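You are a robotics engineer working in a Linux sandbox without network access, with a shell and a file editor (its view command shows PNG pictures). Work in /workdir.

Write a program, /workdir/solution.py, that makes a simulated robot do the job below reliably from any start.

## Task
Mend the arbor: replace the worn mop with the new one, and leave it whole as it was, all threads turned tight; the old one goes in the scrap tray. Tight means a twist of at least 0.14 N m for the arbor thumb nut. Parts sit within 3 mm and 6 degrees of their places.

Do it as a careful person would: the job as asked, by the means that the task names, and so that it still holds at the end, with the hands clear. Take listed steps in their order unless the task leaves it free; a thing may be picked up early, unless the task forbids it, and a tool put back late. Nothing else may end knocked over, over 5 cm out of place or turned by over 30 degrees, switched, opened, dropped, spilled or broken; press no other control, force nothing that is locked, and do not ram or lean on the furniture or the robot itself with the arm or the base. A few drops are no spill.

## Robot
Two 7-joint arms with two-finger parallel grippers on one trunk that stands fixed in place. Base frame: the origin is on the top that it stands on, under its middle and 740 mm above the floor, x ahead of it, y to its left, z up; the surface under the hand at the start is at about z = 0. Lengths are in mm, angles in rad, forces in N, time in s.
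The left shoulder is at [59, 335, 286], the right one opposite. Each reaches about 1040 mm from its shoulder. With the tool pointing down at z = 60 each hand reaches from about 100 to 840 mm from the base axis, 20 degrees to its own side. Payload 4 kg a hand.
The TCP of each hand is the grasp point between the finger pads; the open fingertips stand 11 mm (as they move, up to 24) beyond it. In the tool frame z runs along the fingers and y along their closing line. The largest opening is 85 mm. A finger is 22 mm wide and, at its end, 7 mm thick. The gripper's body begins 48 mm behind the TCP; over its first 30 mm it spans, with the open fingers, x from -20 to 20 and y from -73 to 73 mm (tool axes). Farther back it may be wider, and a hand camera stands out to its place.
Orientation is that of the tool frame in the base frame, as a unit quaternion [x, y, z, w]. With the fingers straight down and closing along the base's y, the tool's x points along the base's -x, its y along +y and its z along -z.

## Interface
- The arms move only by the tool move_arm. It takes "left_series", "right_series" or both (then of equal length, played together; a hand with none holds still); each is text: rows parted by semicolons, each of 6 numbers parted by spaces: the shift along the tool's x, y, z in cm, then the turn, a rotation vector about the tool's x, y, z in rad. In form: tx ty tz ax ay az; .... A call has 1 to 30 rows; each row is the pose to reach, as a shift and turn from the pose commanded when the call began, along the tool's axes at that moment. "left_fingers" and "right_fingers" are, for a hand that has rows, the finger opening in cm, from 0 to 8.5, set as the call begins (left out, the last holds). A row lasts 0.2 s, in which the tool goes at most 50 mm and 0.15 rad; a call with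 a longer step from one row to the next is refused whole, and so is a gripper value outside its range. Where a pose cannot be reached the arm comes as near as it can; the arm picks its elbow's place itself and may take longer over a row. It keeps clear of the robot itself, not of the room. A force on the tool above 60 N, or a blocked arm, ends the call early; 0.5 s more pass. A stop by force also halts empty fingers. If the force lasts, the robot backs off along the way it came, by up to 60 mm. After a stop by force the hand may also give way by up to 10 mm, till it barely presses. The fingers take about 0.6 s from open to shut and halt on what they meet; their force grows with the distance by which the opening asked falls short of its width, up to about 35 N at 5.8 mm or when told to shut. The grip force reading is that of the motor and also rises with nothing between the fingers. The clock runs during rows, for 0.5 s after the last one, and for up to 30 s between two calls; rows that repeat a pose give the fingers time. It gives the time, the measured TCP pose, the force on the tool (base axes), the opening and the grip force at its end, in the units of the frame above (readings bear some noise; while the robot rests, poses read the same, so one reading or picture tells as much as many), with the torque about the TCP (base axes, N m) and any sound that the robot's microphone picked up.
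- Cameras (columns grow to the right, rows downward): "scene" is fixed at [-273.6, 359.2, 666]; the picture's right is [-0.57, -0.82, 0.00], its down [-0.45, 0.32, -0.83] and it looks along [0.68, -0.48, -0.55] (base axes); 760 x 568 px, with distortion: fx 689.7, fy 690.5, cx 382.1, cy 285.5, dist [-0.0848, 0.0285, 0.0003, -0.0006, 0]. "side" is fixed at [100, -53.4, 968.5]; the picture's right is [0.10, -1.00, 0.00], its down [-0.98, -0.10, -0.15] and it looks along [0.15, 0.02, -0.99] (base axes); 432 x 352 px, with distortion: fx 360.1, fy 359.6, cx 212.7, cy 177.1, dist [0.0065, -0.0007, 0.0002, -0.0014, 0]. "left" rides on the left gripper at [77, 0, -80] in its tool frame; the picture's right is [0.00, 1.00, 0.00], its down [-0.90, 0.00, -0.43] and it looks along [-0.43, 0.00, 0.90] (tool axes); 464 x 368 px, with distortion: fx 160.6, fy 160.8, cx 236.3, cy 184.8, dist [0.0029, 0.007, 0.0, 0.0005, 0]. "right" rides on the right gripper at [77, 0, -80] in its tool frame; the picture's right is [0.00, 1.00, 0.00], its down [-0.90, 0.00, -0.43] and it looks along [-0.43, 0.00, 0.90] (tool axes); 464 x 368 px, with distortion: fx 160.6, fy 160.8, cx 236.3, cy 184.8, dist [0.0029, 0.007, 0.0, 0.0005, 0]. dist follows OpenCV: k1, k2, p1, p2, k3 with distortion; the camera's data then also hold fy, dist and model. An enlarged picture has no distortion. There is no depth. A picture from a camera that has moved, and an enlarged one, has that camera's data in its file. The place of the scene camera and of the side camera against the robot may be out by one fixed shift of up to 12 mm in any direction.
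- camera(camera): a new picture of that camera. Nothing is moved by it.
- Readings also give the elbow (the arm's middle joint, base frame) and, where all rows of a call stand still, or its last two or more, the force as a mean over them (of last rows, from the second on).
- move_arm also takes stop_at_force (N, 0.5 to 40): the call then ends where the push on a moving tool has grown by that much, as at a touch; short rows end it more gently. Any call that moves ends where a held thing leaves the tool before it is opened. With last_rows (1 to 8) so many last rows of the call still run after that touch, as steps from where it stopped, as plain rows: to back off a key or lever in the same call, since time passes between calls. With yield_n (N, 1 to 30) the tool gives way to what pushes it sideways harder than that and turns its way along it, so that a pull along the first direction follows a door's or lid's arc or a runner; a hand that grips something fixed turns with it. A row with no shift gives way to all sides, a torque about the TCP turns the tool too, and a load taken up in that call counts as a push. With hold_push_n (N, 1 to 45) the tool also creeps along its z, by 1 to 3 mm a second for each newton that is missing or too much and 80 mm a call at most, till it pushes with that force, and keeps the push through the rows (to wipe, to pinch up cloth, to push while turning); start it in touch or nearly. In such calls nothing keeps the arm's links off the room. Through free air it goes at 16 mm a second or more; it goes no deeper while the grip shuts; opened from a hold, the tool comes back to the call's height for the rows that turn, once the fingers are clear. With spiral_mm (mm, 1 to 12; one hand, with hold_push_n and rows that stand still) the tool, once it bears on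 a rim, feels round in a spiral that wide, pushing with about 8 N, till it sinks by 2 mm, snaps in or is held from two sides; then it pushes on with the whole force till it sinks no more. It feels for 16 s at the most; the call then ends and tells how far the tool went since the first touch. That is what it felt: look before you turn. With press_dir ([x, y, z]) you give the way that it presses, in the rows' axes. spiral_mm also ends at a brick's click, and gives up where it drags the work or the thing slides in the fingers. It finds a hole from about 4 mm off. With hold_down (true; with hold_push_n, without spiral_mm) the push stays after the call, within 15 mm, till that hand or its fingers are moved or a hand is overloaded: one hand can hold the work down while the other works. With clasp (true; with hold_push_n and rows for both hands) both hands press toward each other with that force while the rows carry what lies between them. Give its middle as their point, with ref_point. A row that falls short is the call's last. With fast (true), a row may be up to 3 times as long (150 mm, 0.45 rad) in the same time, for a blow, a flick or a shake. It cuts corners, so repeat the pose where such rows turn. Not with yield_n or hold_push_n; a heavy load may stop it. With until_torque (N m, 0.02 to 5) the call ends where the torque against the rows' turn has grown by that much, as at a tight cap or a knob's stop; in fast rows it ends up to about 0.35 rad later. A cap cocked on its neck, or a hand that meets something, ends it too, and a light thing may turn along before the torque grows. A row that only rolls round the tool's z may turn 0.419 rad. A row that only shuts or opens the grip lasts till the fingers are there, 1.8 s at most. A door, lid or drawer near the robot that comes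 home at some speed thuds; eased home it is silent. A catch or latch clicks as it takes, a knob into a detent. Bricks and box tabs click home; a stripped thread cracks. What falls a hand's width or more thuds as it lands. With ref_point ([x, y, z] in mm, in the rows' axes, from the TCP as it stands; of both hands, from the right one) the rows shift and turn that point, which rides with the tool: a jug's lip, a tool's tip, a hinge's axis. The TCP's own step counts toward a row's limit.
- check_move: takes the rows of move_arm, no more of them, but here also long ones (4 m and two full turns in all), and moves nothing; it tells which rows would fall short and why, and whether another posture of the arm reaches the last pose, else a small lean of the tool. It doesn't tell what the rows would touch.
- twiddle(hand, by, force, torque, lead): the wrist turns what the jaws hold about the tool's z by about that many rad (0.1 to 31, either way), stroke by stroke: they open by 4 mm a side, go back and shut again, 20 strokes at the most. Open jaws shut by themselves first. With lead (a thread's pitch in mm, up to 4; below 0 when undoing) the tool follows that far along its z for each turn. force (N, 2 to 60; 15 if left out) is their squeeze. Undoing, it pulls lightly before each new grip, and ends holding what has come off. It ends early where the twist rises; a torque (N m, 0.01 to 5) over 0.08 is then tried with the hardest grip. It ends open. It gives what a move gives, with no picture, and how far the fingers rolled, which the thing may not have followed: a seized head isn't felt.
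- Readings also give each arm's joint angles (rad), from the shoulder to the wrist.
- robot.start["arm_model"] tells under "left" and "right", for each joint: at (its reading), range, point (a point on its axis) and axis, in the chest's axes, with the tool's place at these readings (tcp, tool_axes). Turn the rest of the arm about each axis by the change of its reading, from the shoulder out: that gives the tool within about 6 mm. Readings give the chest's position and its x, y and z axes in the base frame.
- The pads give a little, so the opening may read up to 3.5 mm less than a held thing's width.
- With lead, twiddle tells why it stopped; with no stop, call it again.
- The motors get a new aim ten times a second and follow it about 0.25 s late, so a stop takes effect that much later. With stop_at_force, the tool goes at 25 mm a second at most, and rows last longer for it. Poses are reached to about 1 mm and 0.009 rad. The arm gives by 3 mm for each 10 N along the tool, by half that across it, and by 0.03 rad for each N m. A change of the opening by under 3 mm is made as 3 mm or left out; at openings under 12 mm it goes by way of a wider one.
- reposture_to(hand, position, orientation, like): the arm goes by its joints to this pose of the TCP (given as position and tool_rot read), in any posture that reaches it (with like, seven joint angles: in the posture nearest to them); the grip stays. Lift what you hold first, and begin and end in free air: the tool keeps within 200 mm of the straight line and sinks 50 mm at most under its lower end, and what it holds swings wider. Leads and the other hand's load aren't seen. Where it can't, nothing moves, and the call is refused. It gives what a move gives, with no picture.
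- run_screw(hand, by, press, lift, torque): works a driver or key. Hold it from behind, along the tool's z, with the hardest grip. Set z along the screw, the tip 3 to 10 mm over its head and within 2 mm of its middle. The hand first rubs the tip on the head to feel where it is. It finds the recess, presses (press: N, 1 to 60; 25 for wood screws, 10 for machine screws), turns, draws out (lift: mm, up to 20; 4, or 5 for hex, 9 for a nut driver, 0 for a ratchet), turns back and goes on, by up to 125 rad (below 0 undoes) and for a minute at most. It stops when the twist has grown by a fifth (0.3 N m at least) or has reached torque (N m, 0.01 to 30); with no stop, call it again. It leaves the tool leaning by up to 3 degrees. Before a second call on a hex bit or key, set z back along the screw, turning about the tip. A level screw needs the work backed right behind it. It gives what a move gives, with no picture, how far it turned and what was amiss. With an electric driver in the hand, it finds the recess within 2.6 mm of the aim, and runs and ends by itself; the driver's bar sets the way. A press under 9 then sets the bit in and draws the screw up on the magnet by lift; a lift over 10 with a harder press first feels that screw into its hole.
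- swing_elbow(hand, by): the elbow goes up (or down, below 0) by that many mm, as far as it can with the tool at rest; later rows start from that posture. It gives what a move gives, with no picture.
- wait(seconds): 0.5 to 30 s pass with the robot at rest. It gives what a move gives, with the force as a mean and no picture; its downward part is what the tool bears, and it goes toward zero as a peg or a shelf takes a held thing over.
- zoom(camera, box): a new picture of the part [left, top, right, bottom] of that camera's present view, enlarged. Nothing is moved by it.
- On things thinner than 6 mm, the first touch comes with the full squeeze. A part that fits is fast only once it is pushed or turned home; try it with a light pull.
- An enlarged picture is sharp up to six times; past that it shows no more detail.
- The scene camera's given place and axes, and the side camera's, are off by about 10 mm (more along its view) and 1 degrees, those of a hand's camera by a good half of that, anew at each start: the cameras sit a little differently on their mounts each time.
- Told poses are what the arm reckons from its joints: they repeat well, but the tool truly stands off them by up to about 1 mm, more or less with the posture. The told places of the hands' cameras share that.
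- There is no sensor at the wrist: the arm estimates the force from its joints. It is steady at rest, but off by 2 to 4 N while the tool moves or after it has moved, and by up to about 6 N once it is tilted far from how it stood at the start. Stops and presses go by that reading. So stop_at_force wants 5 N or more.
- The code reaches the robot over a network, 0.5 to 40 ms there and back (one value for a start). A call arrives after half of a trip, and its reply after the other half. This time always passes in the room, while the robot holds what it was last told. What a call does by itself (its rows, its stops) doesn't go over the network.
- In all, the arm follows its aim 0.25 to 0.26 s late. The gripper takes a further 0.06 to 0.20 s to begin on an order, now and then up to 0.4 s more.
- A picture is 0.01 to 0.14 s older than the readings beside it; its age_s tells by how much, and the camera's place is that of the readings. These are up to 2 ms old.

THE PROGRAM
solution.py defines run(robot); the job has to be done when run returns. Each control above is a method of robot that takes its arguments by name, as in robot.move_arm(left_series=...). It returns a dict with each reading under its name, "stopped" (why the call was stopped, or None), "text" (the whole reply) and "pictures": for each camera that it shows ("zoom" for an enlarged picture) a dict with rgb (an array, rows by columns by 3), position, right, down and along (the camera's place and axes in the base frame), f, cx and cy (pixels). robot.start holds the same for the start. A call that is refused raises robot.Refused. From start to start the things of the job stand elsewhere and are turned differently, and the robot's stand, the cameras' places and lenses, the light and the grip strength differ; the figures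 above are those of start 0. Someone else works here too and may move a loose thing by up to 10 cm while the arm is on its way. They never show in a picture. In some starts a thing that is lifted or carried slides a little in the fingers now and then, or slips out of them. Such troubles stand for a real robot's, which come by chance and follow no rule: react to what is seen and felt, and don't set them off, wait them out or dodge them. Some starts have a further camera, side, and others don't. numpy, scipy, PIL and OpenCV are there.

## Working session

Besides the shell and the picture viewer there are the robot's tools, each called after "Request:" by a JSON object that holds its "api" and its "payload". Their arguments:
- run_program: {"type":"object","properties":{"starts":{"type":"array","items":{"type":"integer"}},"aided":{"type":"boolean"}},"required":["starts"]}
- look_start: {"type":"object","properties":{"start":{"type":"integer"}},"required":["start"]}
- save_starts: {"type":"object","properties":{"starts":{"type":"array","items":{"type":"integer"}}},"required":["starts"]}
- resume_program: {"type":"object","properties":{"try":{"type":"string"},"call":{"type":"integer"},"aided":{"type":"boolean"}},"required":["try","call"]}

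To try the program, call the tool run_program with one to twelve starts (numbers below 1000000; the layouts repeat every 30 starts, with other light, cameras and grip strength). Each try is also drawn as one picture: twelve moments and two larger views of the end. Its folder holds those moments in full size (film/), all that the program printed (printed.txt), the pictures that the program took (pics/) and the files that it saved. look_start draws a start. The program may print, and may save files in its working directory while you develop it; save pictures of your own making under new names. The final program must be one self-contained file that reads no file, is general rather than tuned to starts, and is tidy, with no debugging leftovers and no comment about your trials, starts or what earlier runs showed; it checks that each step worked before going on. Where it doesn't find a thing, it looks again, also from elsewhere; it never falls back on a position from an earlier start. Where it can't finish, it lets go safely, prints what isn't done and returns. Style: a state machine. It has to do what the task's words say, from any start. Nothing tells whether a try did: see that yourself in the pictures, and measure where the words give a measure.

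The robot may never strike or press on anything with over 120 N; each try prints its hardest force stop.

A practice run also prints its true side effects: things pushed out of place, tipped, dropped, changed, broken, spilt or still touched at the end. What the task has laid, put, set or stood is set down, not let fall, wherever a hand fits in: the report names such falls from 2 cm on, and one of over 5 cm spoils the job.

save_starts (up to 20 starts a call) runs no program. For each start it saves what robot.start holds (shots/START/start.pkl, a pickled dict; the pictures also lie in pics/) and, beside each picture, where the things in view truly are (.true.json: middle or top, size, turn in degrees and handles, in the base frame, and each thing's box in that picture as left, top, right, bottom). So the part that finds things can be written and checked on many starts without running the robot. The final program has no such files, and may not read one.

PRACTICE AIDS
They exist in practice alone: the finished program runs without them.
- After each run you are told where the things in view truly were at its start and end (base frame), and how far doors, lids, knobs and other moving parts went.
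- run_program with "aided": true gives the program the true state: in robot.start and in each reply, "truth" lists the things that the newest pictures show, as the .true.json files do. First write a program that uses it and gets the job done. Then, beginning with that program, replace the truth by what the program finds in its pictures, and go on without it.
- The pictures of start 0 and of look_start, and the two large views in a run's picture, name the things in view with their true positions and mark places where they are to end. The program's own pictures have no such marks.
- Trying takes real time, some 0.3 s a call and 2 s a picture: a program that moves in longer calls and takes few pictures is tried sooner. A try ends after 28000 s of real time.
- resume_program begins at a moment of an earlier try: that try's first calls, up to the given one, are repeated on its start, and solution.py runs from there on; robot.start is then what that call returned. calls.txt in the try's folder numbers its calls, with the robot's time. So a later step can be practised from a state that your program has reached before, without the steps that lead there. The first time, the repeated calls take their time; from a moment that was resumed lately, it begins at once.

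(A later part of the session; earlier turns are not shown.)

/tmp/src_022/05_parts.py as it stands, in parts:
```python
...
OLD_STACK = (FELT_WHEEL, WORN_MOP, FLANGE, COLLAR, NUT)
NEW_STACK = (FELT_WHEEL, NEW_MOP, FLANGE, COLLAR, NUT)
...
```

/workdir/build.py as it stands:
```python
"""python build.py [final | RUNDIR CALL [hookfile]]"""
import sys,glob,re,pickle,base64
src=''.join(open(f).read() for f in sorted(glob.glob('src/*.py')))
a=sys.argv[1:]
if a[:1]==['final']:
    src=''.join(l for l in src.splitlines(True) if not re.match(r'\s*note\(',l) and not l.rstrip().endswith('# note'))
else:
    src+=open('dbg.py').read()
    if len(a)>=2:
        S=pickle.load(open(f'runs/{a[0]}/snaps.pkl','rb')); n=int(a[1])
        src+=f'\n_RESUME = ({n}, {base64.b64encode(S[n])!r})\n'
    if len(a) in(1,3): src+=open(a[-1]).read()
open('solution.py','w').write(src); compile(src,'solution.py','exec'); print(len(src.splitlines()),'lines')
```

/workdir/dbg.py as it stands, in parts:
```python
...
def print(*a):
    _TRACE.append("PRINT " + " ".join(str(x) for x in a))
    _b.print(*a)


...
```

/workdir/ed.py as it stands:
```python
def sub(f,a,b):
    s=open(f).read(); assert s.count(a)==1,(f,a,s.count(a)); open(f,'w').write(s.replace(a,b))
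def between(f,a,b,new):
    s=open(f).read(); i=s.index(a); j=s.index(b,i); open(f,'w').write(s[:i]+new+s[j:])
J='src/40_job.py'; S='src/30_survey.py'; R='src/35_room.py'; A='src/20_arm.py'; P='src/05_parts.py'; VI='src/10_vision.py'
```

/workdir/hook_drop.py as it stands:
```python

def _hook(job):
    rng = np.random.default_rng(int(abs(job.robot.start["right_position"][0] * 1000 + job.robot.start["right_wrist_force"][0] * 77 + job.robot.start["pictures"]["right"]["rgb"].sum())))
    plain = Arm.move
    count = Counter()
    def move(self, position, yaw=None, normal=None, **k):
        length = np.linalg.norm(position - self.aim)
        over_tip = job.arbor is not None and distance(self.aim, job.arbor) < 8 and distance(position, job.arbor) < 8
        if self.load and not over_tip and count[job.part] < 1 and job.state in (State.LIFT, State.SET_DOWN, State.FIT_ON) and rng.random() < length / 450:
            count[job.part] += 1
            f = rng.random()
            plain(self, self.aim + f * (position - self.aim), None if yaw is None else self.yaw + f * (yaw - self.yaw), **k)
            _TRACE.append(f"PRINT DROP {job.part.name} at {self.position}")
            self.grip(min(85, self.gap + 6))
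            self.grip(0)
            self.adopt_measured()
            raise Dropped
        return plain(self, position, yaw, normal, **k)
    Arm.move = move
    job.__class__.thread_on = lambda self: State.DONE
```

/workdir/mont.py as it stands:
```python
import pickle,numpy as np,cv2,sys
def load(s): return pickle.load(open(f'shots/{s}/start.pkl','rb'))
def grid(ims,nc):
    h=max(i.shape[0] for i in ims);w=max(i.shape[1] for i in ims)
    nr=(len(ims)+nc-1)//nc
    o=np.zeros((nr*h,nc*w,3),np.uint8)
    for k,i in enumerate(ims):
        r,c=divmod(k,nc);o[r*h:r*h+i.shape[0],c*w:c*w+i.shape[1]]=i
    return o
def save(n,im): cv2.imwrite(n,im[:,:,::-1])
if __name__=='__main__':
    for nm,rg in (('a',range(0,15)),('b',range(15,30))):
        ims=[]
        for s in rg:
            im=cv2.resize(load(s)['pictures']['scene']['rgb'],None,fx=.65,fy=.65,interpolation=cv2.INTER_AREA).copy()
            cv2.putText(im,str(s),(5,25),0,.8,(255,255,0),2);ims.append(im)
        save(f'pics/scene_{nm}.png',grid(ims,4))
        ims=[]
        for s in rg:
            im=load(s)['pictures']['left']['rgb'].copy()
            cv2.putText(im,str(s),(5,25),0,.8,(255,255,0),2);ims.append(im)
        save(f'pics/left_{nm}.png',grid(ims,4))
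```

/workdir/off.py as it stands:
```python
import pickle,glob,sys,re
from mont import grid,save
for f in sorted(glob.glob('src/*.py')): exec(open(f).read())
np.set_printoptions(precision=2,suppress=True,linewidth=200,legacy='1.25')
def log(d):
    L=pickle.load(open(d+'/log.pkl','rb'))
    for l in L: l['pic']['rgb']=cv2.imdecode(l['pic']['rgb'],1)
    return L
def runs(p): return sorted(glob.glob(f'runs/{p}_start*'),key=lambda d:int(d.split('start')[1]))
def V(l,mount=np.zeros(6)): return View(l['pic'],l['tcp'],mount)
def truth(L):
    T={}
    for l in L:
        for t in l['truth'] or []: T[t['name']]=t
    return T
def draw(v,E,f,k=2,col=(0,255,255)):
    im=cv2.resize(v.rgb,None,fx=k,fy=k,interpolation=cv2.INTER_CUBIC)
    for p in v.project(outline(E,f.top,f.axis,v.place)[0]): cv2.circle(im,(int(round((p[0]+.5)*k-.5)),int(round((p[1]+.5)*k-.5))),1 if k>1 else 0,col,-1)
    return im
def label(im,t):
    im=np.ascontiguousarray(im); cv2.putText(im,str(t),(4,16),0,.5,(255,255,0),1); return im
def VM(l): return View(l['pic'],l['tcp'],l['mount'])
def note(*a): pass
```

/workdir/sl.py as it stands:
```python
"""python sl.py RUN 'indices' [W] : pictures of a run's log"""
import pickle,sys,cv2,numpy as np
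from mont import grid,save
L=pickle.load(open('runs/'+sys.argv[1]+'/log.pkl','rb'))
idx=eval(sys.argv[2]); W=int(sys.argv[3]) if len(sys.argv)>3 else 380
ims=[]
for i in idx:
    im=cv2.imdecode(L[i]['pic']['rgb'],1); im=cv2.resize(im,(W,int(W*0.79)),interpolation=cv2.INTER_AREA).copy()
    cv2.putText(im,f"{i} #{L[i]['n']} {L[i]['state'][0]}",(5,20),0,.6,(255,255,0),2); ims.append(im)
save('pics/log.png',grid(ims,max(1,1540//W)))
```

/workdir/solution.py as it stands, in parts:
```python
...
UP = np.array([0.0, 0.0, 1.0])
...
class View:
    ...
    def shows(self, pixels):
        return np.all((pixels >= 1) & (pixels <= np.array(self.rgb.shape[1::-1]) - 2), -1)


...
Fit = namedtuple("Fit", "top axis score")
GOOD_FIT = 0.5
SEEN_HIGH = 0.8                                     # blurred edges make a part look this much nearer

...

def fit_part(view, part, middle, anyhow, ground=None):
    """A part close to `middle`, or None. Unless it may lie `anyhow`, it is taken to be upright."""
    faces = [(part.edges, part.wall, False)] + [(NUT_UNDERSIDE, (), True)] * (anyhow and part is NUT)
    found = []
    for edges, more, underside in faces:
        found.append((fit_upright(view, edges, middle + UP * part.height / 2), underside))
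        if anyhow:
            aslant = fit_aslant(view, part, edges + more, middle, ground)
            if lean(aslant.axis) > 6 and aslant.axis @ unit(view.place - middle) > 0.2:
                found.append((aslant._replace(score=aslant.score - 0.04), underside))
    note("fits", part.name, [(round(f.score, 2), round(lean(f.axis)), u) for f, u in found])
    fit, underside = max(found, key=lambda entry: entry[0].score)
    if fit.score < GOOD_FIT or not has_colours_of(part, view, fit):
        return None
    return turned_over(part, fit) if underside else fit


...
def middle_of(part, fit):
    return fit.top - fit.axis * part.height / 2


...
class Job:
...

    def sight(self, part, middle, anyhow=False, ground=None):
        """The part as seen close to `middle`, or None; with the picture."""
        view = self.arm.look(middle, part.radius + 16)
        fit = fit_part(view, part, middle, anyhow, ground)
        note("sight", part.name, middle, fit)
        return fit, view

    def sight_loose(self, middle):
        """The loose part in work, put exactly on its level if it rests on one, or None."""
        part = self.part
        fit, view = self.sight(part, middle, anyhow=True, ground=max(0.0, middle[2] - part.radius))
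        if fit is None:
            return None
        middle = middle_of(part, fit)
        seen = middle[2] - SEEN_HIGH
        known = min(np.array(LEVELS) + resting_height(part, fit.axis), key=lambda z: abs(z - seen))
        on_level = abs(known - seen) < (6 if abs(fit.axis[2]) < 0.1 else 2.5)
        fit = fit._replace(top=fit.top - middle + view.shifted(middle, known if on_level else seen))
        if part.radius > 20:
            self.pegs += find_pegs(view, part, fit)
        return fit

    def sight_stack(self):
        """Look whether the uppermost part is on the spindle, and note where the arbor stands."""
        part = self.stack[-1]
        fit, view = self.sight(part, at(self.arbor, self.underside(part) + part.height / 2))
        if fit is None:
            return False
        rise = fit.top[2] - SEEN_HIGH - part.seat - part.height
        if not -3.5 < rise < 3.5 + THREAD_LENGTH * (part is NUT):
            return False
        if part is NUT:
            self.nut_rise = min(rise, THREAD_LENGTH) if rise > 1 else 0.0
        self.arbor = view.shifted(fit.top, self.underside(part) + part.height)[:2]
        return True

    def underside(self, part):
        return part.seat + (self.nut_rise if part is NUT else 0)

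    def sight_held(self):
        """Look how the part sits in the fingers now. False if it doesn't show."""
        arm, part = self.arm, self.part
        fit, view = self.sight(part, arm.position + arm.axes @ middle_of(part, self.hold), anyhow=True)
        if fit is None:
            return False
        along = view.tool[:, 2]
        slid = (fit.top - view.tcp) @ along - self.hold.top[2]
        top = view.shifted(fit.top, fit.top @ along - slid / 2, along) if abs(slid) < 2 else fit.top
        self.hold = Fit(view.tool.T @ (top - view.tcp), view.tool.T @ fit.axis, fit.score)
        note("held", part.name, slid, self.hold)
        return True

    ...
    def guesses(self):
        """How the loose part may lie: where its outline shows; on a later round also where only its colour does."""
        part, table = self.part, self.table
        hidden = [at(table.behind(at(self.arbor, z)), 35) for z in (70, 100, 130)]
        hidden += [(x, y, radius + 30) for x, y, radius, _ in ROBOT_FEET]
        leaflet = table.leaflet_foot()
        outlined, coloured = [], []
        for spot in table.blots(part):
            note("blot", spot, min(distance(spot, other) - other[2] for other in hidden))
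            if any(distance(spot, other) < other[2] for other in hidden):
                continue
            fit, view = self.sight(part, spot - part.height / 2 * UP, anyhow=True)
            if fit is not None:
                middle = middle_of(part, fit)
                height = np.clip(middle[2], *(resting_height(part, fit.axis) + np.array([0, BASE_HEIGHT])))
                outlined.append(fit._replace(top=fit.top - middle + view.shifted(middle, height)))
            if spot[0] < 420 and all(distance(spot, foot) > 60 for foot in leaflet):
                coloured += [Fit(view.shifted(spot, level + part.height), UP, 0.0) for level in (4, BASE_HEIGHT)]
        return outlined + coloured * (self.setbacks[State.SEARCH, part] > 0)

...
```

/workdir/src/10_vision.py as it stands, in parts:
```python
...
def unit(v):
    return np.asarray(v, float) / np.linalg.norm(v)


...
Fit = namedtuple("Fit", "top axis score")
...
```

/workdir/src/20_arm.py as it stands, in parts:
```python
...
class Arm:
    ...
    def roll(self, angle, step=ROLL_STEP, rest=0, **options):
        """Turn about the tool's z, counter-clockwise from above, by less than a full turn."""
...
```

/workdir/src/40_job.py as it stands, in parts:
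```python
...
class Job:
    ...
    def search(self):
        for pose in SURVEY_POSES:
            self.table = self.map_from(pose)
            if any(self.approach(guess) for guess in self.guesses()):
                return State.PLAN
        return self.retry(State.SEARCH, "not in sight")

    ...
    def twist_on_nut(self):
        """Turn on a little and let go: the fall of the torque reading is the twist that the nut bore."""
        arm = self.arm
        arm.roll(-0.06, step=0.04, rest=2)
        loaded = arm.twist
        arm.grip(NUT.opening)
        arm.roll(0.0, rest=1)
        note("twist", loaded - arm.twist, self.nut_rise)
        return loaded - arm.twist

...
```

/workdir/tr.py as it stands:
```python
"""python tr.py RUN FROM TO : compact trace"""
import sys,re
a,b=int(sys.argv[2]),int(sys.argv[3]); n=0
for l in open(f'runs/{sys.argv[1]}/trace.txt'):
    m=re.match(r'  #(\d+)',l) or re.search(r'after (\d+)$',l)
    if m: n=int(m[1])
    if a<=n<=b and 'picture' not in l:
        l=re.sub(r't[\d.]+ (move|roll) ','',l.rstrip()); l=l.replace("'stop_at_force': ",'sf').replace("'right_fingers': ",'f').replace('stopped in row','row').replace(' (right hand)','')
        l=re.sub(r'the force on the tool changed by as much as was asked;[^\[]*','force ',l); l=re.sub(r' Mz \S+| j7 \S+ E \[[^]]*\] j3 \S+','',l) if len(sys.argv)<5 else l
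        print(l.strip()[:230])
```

```bash
cd /workdir; grep -B6 -A3 "does not show" runs/033_start247/trace.txt | cut -c1-200; grep -h "NOTE sight" runs/033_start*/trace.txt | grep -v None | sed -E 's/.*NOTE sight ([a-z ]+) \[.* (\S+)\)$/\1 \2/' | python -c "
import sys,collections,numpy as np
D=collections.defaultdict(list)
for l in sys.stdin:
    w=l.split(); D[' '.join(w[:-1])].append(float(w[-1]))
for k,v in D.items(): print(k,len(v),np.sort(v)[:12])
"
```

```text
    NOTE sight felt wheel [208.02  18.81  72.  ] ([208.38  18.5   77.89] [ 0. -0.  1.] 0.63)
  #205 picture 32 [189, 129, 266, 190]
    NOTE tip [208.36  18.48 140.  ] ([208.4   18.89 140.  ] [ 0. -0.  1.] 0.79)
  #206 picture 33 [153, 160, 300, 276]
    NOTE fits new mop [(0.39, 0, False)]
    NOTE sight new mop [234.25  42.39 178.8 ] None
PRINT new mop: it does not show in the fingers
STATE SET_DOWN new mop after 206
  #207 t357.8 move  [234.4, 42.2, 200.1] yaw 41.9 lean 0.2 F [-0.9, -1.8, 0.0] Mz -0.08 gap 53.6 36.5 j7 2.541 E [180, -220, 674] j3 -0.475   
  #208 t359.3 move  [162.6, -102.3, 199.6] yaw 31.1 lean 0.2 F [-1.5, -0.3, 0.1] Mz -0.11 gap 53.6 36.2 j7 2.525 E [71, -330, 707] j3 -0.51   
thumb nut 62 [0.6  0.63 0.64 0.67 0.67 0.67 0.69 0.7  0.71 0.71 0.71 0.73]
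collar 72 [0.52 0.56 0.57 0.58 0.62 0.64 0.64 0.64 0.66 0.67 0.68 0.69]
flange 73 [0.59 0.6  0.61 0.61 0.63 0.63 0.63 0.64 0.65 0.65 0.65 0.66]
worn mop 36 [0.75 0.76 0.76 0.77 0.77 0.77 0.78 0.78 0.78 0.78 0.78 0.79]
new mop 83 [0.58 0.61 0.63 0.63 0.64 0.65 0.66 0.66 0.68 0.68 0.69 0.69]
felt wheel 13 [0.57 0.63 0.63 0.63 0.63 0.64 0.65 0.65 0.66 0.66 0.67 0.68]
```

```bash
cd /workdir; python - <<'EOF'
from ed import *
sub(J,'arm.roll(-0.06, step=0.04, rest=2)','arm.roll(-0.15, step=0.04, rest=2)')
EOF
python sl.py 033_start247 '[29,30,33,34,35,38]' 380; python tr.py 033_start247 190 206 | cut -c1-160; grep -h -B1 "NOTE sight collar.*0\.5[0-9])" runs/033_start*/trace.txt | head; grep -l "NOTE sight collar.*0\.5[0-9])" runs/033_start*/trace.txt
```

```text
#190 t339.2 grip {f7.2} [162.0, -101.9, 23.8] yaw 31.2 lean 0.1 F [-0.5, 0.1, 0.9] gap 72.0 0.0
#191  [162.3, -102.1, 64.0] yaw 31.2 lean 0.1 F [0.1, -1.4, -0.1] gap 72.0 0.0
NOTE fits new mop [(0.84, 0, False)]
NOTE colours new mop 0.84 6.98 2.38
NOTE sight new mop [ 162. -102.    7.] ([ 162.57 -101.5    13.94] [-0. -0.  1.] 0.84)
STATE LOCATE new mop after 192
#193 {f7.2} [162.6, -101.5, 68.9] yaw 31.2 lean 0.1 F [-1.4, -1.3, -0.3] gap 72.0 0.0
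NOTE fits new mop [(0.85, 0, False)]
NOTE colours new mop 0.85 6.68 2.38
NOTE sight new mop [ 162.54 -101.51    7.  ] ([ 162.39 -101.59   13.63] [-0. -0.  1.] 0.85)
STATE GRASP new mop after 194
#195  [162.5, -101.7, 68.8] yaw 31.2 lean 0.1 F [-1.4, -1.2, -0.4] gap 72.0 0.0
#196 {sf8} [162.2, -102.0, 34.7] yaw 31.2 lean 0.3 F [-0.1, 0.7, 0.4] gap 72.0 0.1
#197 {sf7} [161.5, -102.2, 23.0] yaw 31.2 lean 0.3 F [-0.5, 0.0, -0.9] gap 72.0 0.0
#198  [162.4, -101.6, 22.8] yaw 31.2 lean 0.1 F [0.0, -0.9, -0.6] gap 72.0 0.1
#199 t350.3 grip {f0.0} [162.3, -101.6, 22.9] yaw 31.2 lean 0.3 F [0.6, -0.9, -0.2] gap 54.0 37.6
STATE LIFT new mop after 199
#200  [162.3, -102.4, 47.4] yaw 31.1 lean 0.3 F [0.7, -2.7, 0.7] gap 54.0 37.4
#201  [162.0, -102.2, 200.1] yaw 31.2 lean 0.3 F [0.0, 0.0, 0.9] gap 53.6 36.5
STATE FIT_ON new mop after 201
#202  [234.4, 42.4, 199.8] yaw 42.1 lean 0.2 F [-0.2, -1.8, -0.4] gap 53.6 35.6
#203  [234.4, 42.5, 194.7] yaw 41.9 lean 0.2 F [-0.1, -1.8, 0.3] gap 53.6 36.6
NOTE fits felt wheel [(0.63, 0, False)]
NOTE colours felt wheel 0.63 8.65 1.15
NOTE sight felt wheel [208.02  18.81  72.  ] ([208.38  18.5   77.89] [ 0. -0.  1.] 0.63)
NOTE tip [208.36  18.48 140.  ] ([208.4   18.89 140.  ] [ 0. -0.  1.] 0.79)
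NOTE fits new mop [(0.39, 0, False)]
NOTE sight new mop [234.25  42.39 178.8 ] None
PRINT new mop: it does not show in the fingers
STATE SET_DOWN new mop after 206
    NOTE colours collar 0.58 1.12 1.00
    NOTE sight collar [233.48  41.1  174.5 ] ([233.22  40.41 183.46] [0. 0. 1.] 0.58)
--
    NOTE colours collar 0.57 -0.27 1.00
    NOTE sight collar [377.77  90.46 175.6 ] ([377.54  90.15 183.97] [-0. -0.  1.] 0.57)
--
    NOTE colours collar 0.56 0.46 0.91
    NOTE sight collar [203.93 -22.34 174.8 ] ([203.6  -22.57 183.28] [ 0. -0.  1.] 0.56)
--
    NOTE colours collar 0.52 0.43 1.05
runs/033_start127/trace.txt
runs/033_start231/trace.txt
runs/033_start255/trace.txt
runs/033_start257/trace.txt
```

View /workdir/pics/log.png

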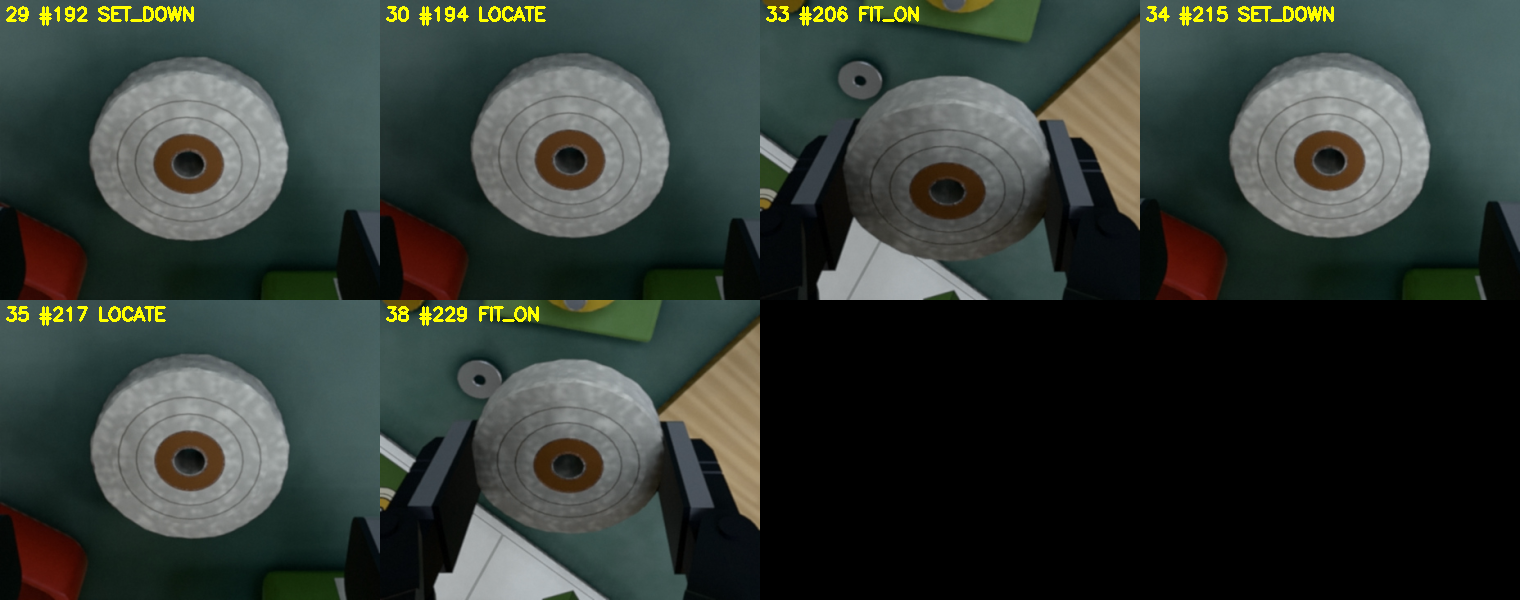

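```bash
cd /workdir; grep -n "visible" src/*.py; cat > t28.py <<'EOF'
from off import *
PARTS={p.name:p for p in OLD_STACK+NEW_STACK}
rows=[]
for d in runs('033')+runs('029'):
    pic=None
    for l in open(d+'/trace.txt'):
        k=re.match(r'  #\d+ picture (\d+)',l)
        if k: pic=int(k[1])
        k=re.search(r'NOTE sight ([a-z ]+) \[([^\]]*)\] \(\[([^\]]*)\] \[([^\]]*)\] (\S+)\)',l)
        if k: rows.append((float(k[5]),d,pic,k[1],*[np.array([float(x) for x in k[i].split()]) for i in (2,3,4)]))
rows.sort(key=lambda r:r[0]); ims=[]; C={}
for s,d,pic,n,mid,top,ax in rows[:15]:
    L=pickle.load(open(d+'/log.pkl','rb')); l=L[pic]; l['pic']['rgb']=cv2.imdecode(l['pic']['rgb'],1); v=VM(l)
    v.rgb=(255*(v.rgb/255)**0.6).astype(np.uint8)
    ims.append(label(cv2.resize(draw(v,PARTS[n].edges,Fit(top,unit(ax),s),k=1),(308,244),interpolation=cv2.INTER_AREA),f'{s} {d[5:]} {l["state"][0]}'))
save('pics/log.png',grid(ims,5))
EOF
python t28.py
```

```text
src/10_vision.py:161:def refine(view, edges, top, axis, freedom, slack=1.0, visible=None):
src/10_vision.py:176:        keep = view.shows(pixels) & (visible(points) if visible else True)
```

View /workdir/pics/log.png

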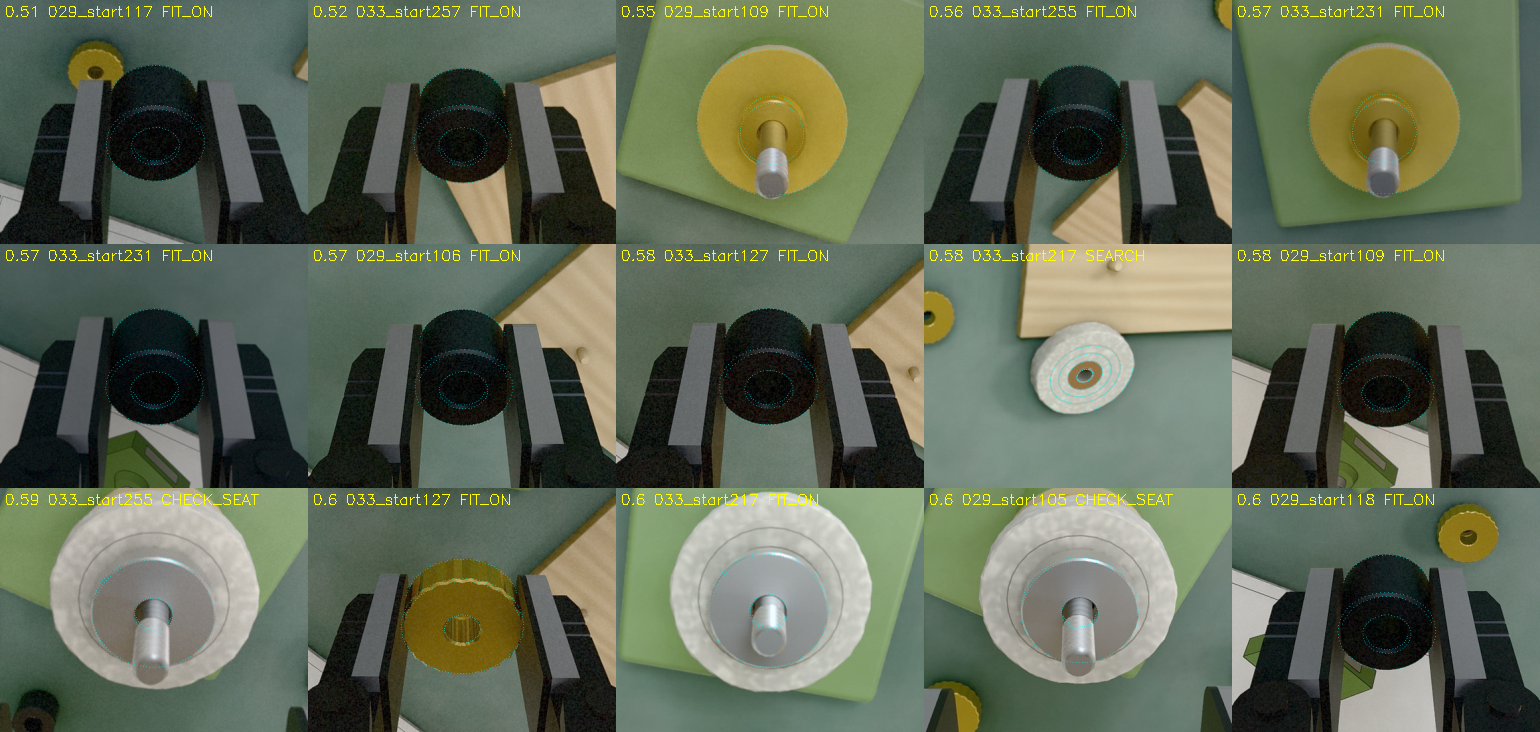

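```bash
cd /workdir; cat > t29.py <<'EOF'
import re,glob,collections,numpy as np
np.set_printoptions(precision=2,suppress=True,linewidth=200)
D=collections.defaultdict(list)
for d in sum((glob.glob(f'runs/{p}_start*') for p in('033','029','028','027','023')),[]):
    best=0; state=''
    for l in open(d+'/trace.txt'):
        if l.startswith('STATE'): state=l.split()[1]
        if 'NOTE fits' in l: best=max([best]+[float(x) for x in re.findall(r'\((0\.\d+),',l)])
        k=re.search(r'NOTE sight ([a-z ]+) \[([^\]]*)\] (.*)',l)
        if k:
            z=float(k[2].split()[2]); ctx='held' if z>150 else 'stack' if z>60 else 'loose'
            D[k[1],ctx,k[3]=='None'].append(best); best=0
for k in sorted(D):
    v=np.sort(D[k]); print(k,len(v),v[-14:] if k[2] else v[:8], 'med %.2f'%np.median(v))
EOF
python t29.py
```

```text
('collar', 'held', False) 43 [0.51 0.52 0.55 0.56 0.56 0.57 0.57 0.58] med 0.64
('collar', 'loose', False) 116 [0.53 0.54 0.56 0.58 0.64 0.72 0.74 0.75] med 0.87
('collar', 'loose', True) 403 [0.37 0.37 0.38 0.38 0.38 0.38 0.38 0.39 0.4  0.41 0.41 0.42 0.43 0.45] med 0.18
('collar', 'stack', False) 126 [0.63 0.64 0.64 0.66 0.67 0.68 0.69 0.69] med 0.74
('collar', 'stack', True) 10 [0.2  0.2  0.2  0.2  0.21 0.22 0.23 0.23 0.24 0.25] med 0.21
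('felt wheel', 'stack', False) 53 [0.55 0.57 0.59 0.59 0.59 0.6  0.61 0.61] med 0.65
('flange', 'held', False) 40 [0.68 0.68 0.7  0.72 0.73 0.73 0.73 0.73] med 0.76
('flange', 'held', True) 7 [0.72 0.73 0.73 0.73 0.74 0.74 0.74] med 0.73
('flange', 'loose', False) 125 [0.8  0.86 0.86 0.87 0.87 0.87 0.87 0.87] med 0.91
('flange', 'loose', True) 267 [0.74 0.75 0.75 0.75 0.75 0.75 0.75 0.75 0.76 0.76 0.76 0.76 0.77 0.78] med 0.44
('flange', 'stack', False) 132 [0.59 0.6  0.6  0.6  0.61 0.61 0.61 0.62] med 0.70
('flange', 'stack', True) 17 [0.31 0.32 0.33 0.34 0.35 0.35 0.35 0.35 0.35 0.36 0.37 0.37 0.37 0.72] med 0.35
('new mop', 'held', False) 52 [0.66 0.67 0.68 0.68 0.69 0.7  0.71 0.71] med 0.86
('new mop', 'held', True) 1 [0.39] med 0.39
('new mop', 'loose', False) 172 [0.58 0.61 0.63 0.63 0.64 0.64 0.65 0.67] med 0.85
('new mop', 'loose', True) 53 [0.37 0.37 0.38 0.41 0.42 0.43 0.44 0.46 0.48 0.48 0.49 0.53 0.64 0.77] med 0.15
('new mop', 'stack', False) 88 [0.65 0.66 0.66 0.66 0.67 0.68 0.68 0.68] med 0.73
('new mop', 'stack', True) 11 [0.25 0.26 0.26 0.27 0.3  0.3  0.31 0.31 0.31 0.32 0.32] med 0.30
('thumb nut', 'held', False) 40 [0.6  0.63 0.64 0.65 0.65 0.65 0.66 0.66] med 0.69
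('thumb nut', 'loose', False) 119 [0.65 0.65 0.67 0.69 0.69 0.73 0.73 0.73] med 0.80
('thumb nut', 'loose', True) 61 [0.41 0.41 0.41 0.41 0.42 0.42 0.42 0.43 0.43 0.43 0.44 0.44 0.86 0.86] med 0.36
('thumb nut', 'stack', False) 80 [0.74 0.76 0.76 0.76 0.77 0.77 0.77 0.77] med 0.80
('thumb nut', 'stack', True) 15 [0.35 0.38 0.38 0.43 0.43 0.44 0.44 0.44 0.45 0.45 0.46 0.47 0.48 0.48] med 0.44
('worn mop', 'loose', False) 129 [0.51 0.51 0.52 0.52 0.54 0.55 0.56 0.57] med 0.85
('worn mop', 'loose', True) 64 [0.49 0.5  0.52 0.63 0.78 0.79 0.79 0.79 0.83 0.89 0.89 0.9  0.9  0.9 ] med 0.41
('worn mop', 'stack', False) 44 [0.73 0.74 0.75 0.76 0.76 0.76 0.76 0.77] med 0.79
('worn mop', 'stack', True) 11 [0.25 0.25 0.26 0.27 0.3  0.3  0.31 0.31 0.31 0.31 0.31] med 0.30
```

```bash
cd /workdir; cat > /tmp/e.py <<'EOF'
import sys; sys.path.insert(0,'/workdir')
from ed import *
sub(VI,'slack=1.0, visible=None):','slack=1.0):')
sub(VI,'keep = view.shows(pixels) & (visible(points) if visible else True)','keep = view.shows(pixels)')
sub(VI,'''GOOD_FIT = 0.5
''','''GOOD_FIT = 0.5                                      # for a loose part
FAIR_FIT = 0.42                                     # for one that is expected on the spindle or in the fingers
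''')
sub(VI,'def fit_part(view, part, middle, anyhow, ground=None):','def fit_part(view, part, middle, least, anyhow, ground):')
sub(VI,'if fit.score < GOOD_FIT or not has','if fit.score < least or not has')
sub(J,'def sight(self, part, middle, anyhow=False, ground=None):','def sight(self, part, middle, least, anyhow=True, ground=None):')
sub(J,'fit_part(view, part, middle, anyhow, ground)','fit_part(view, part, middle, least, anyhow, ground)')
sub(J,'self.sight(part, middle, anyhow=True, ground=max','self.sight(part, middle, GOOD_FIT, ground=max')
sub(J,'self.underside(part) + part.height / 2))','self.underside(part) + part.height / 2), FAIR_FIT, anyhow=False)')
sub(J,'middle_of(part, self.hold), anyhow=True)','middle_of(part, self.hold), FAIR_FIT)')
sub(J,'spot - part.height / 2 * UP, anyhow=True)','spot - part.height / 2 * UP, GOOD_FIT)')
EOF
python /tmp/e.py && python build.py hook_drop.py && grep -n "self.sight(" solution.py; awk 'length>120' src/*.py
```

```text
1534 lines
871:        fit, view = self.sight(part, middle, GOOD_FIT, ground=max(0.0, middle[2] - part.radius))
886:        fit, view = self.sight(part, at(self.arbor, self.underside(part) + part.height / 2), FAIR_FIT, anyhow=False)
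903:        fit, view = self.sight(part, arm.position + arm.axes @ middle_of(part, self.hold), FAIR_FIT)
1029:            fit, view = self.sight(part, spot - part.height / 2 * UP, GOOD_FIT)
    return best(refine(view, edges, top, UP, (8, 8, 10, 0), slack) for top, slack in ((level.top, 0.4), (guess.top, 1.2)))
```

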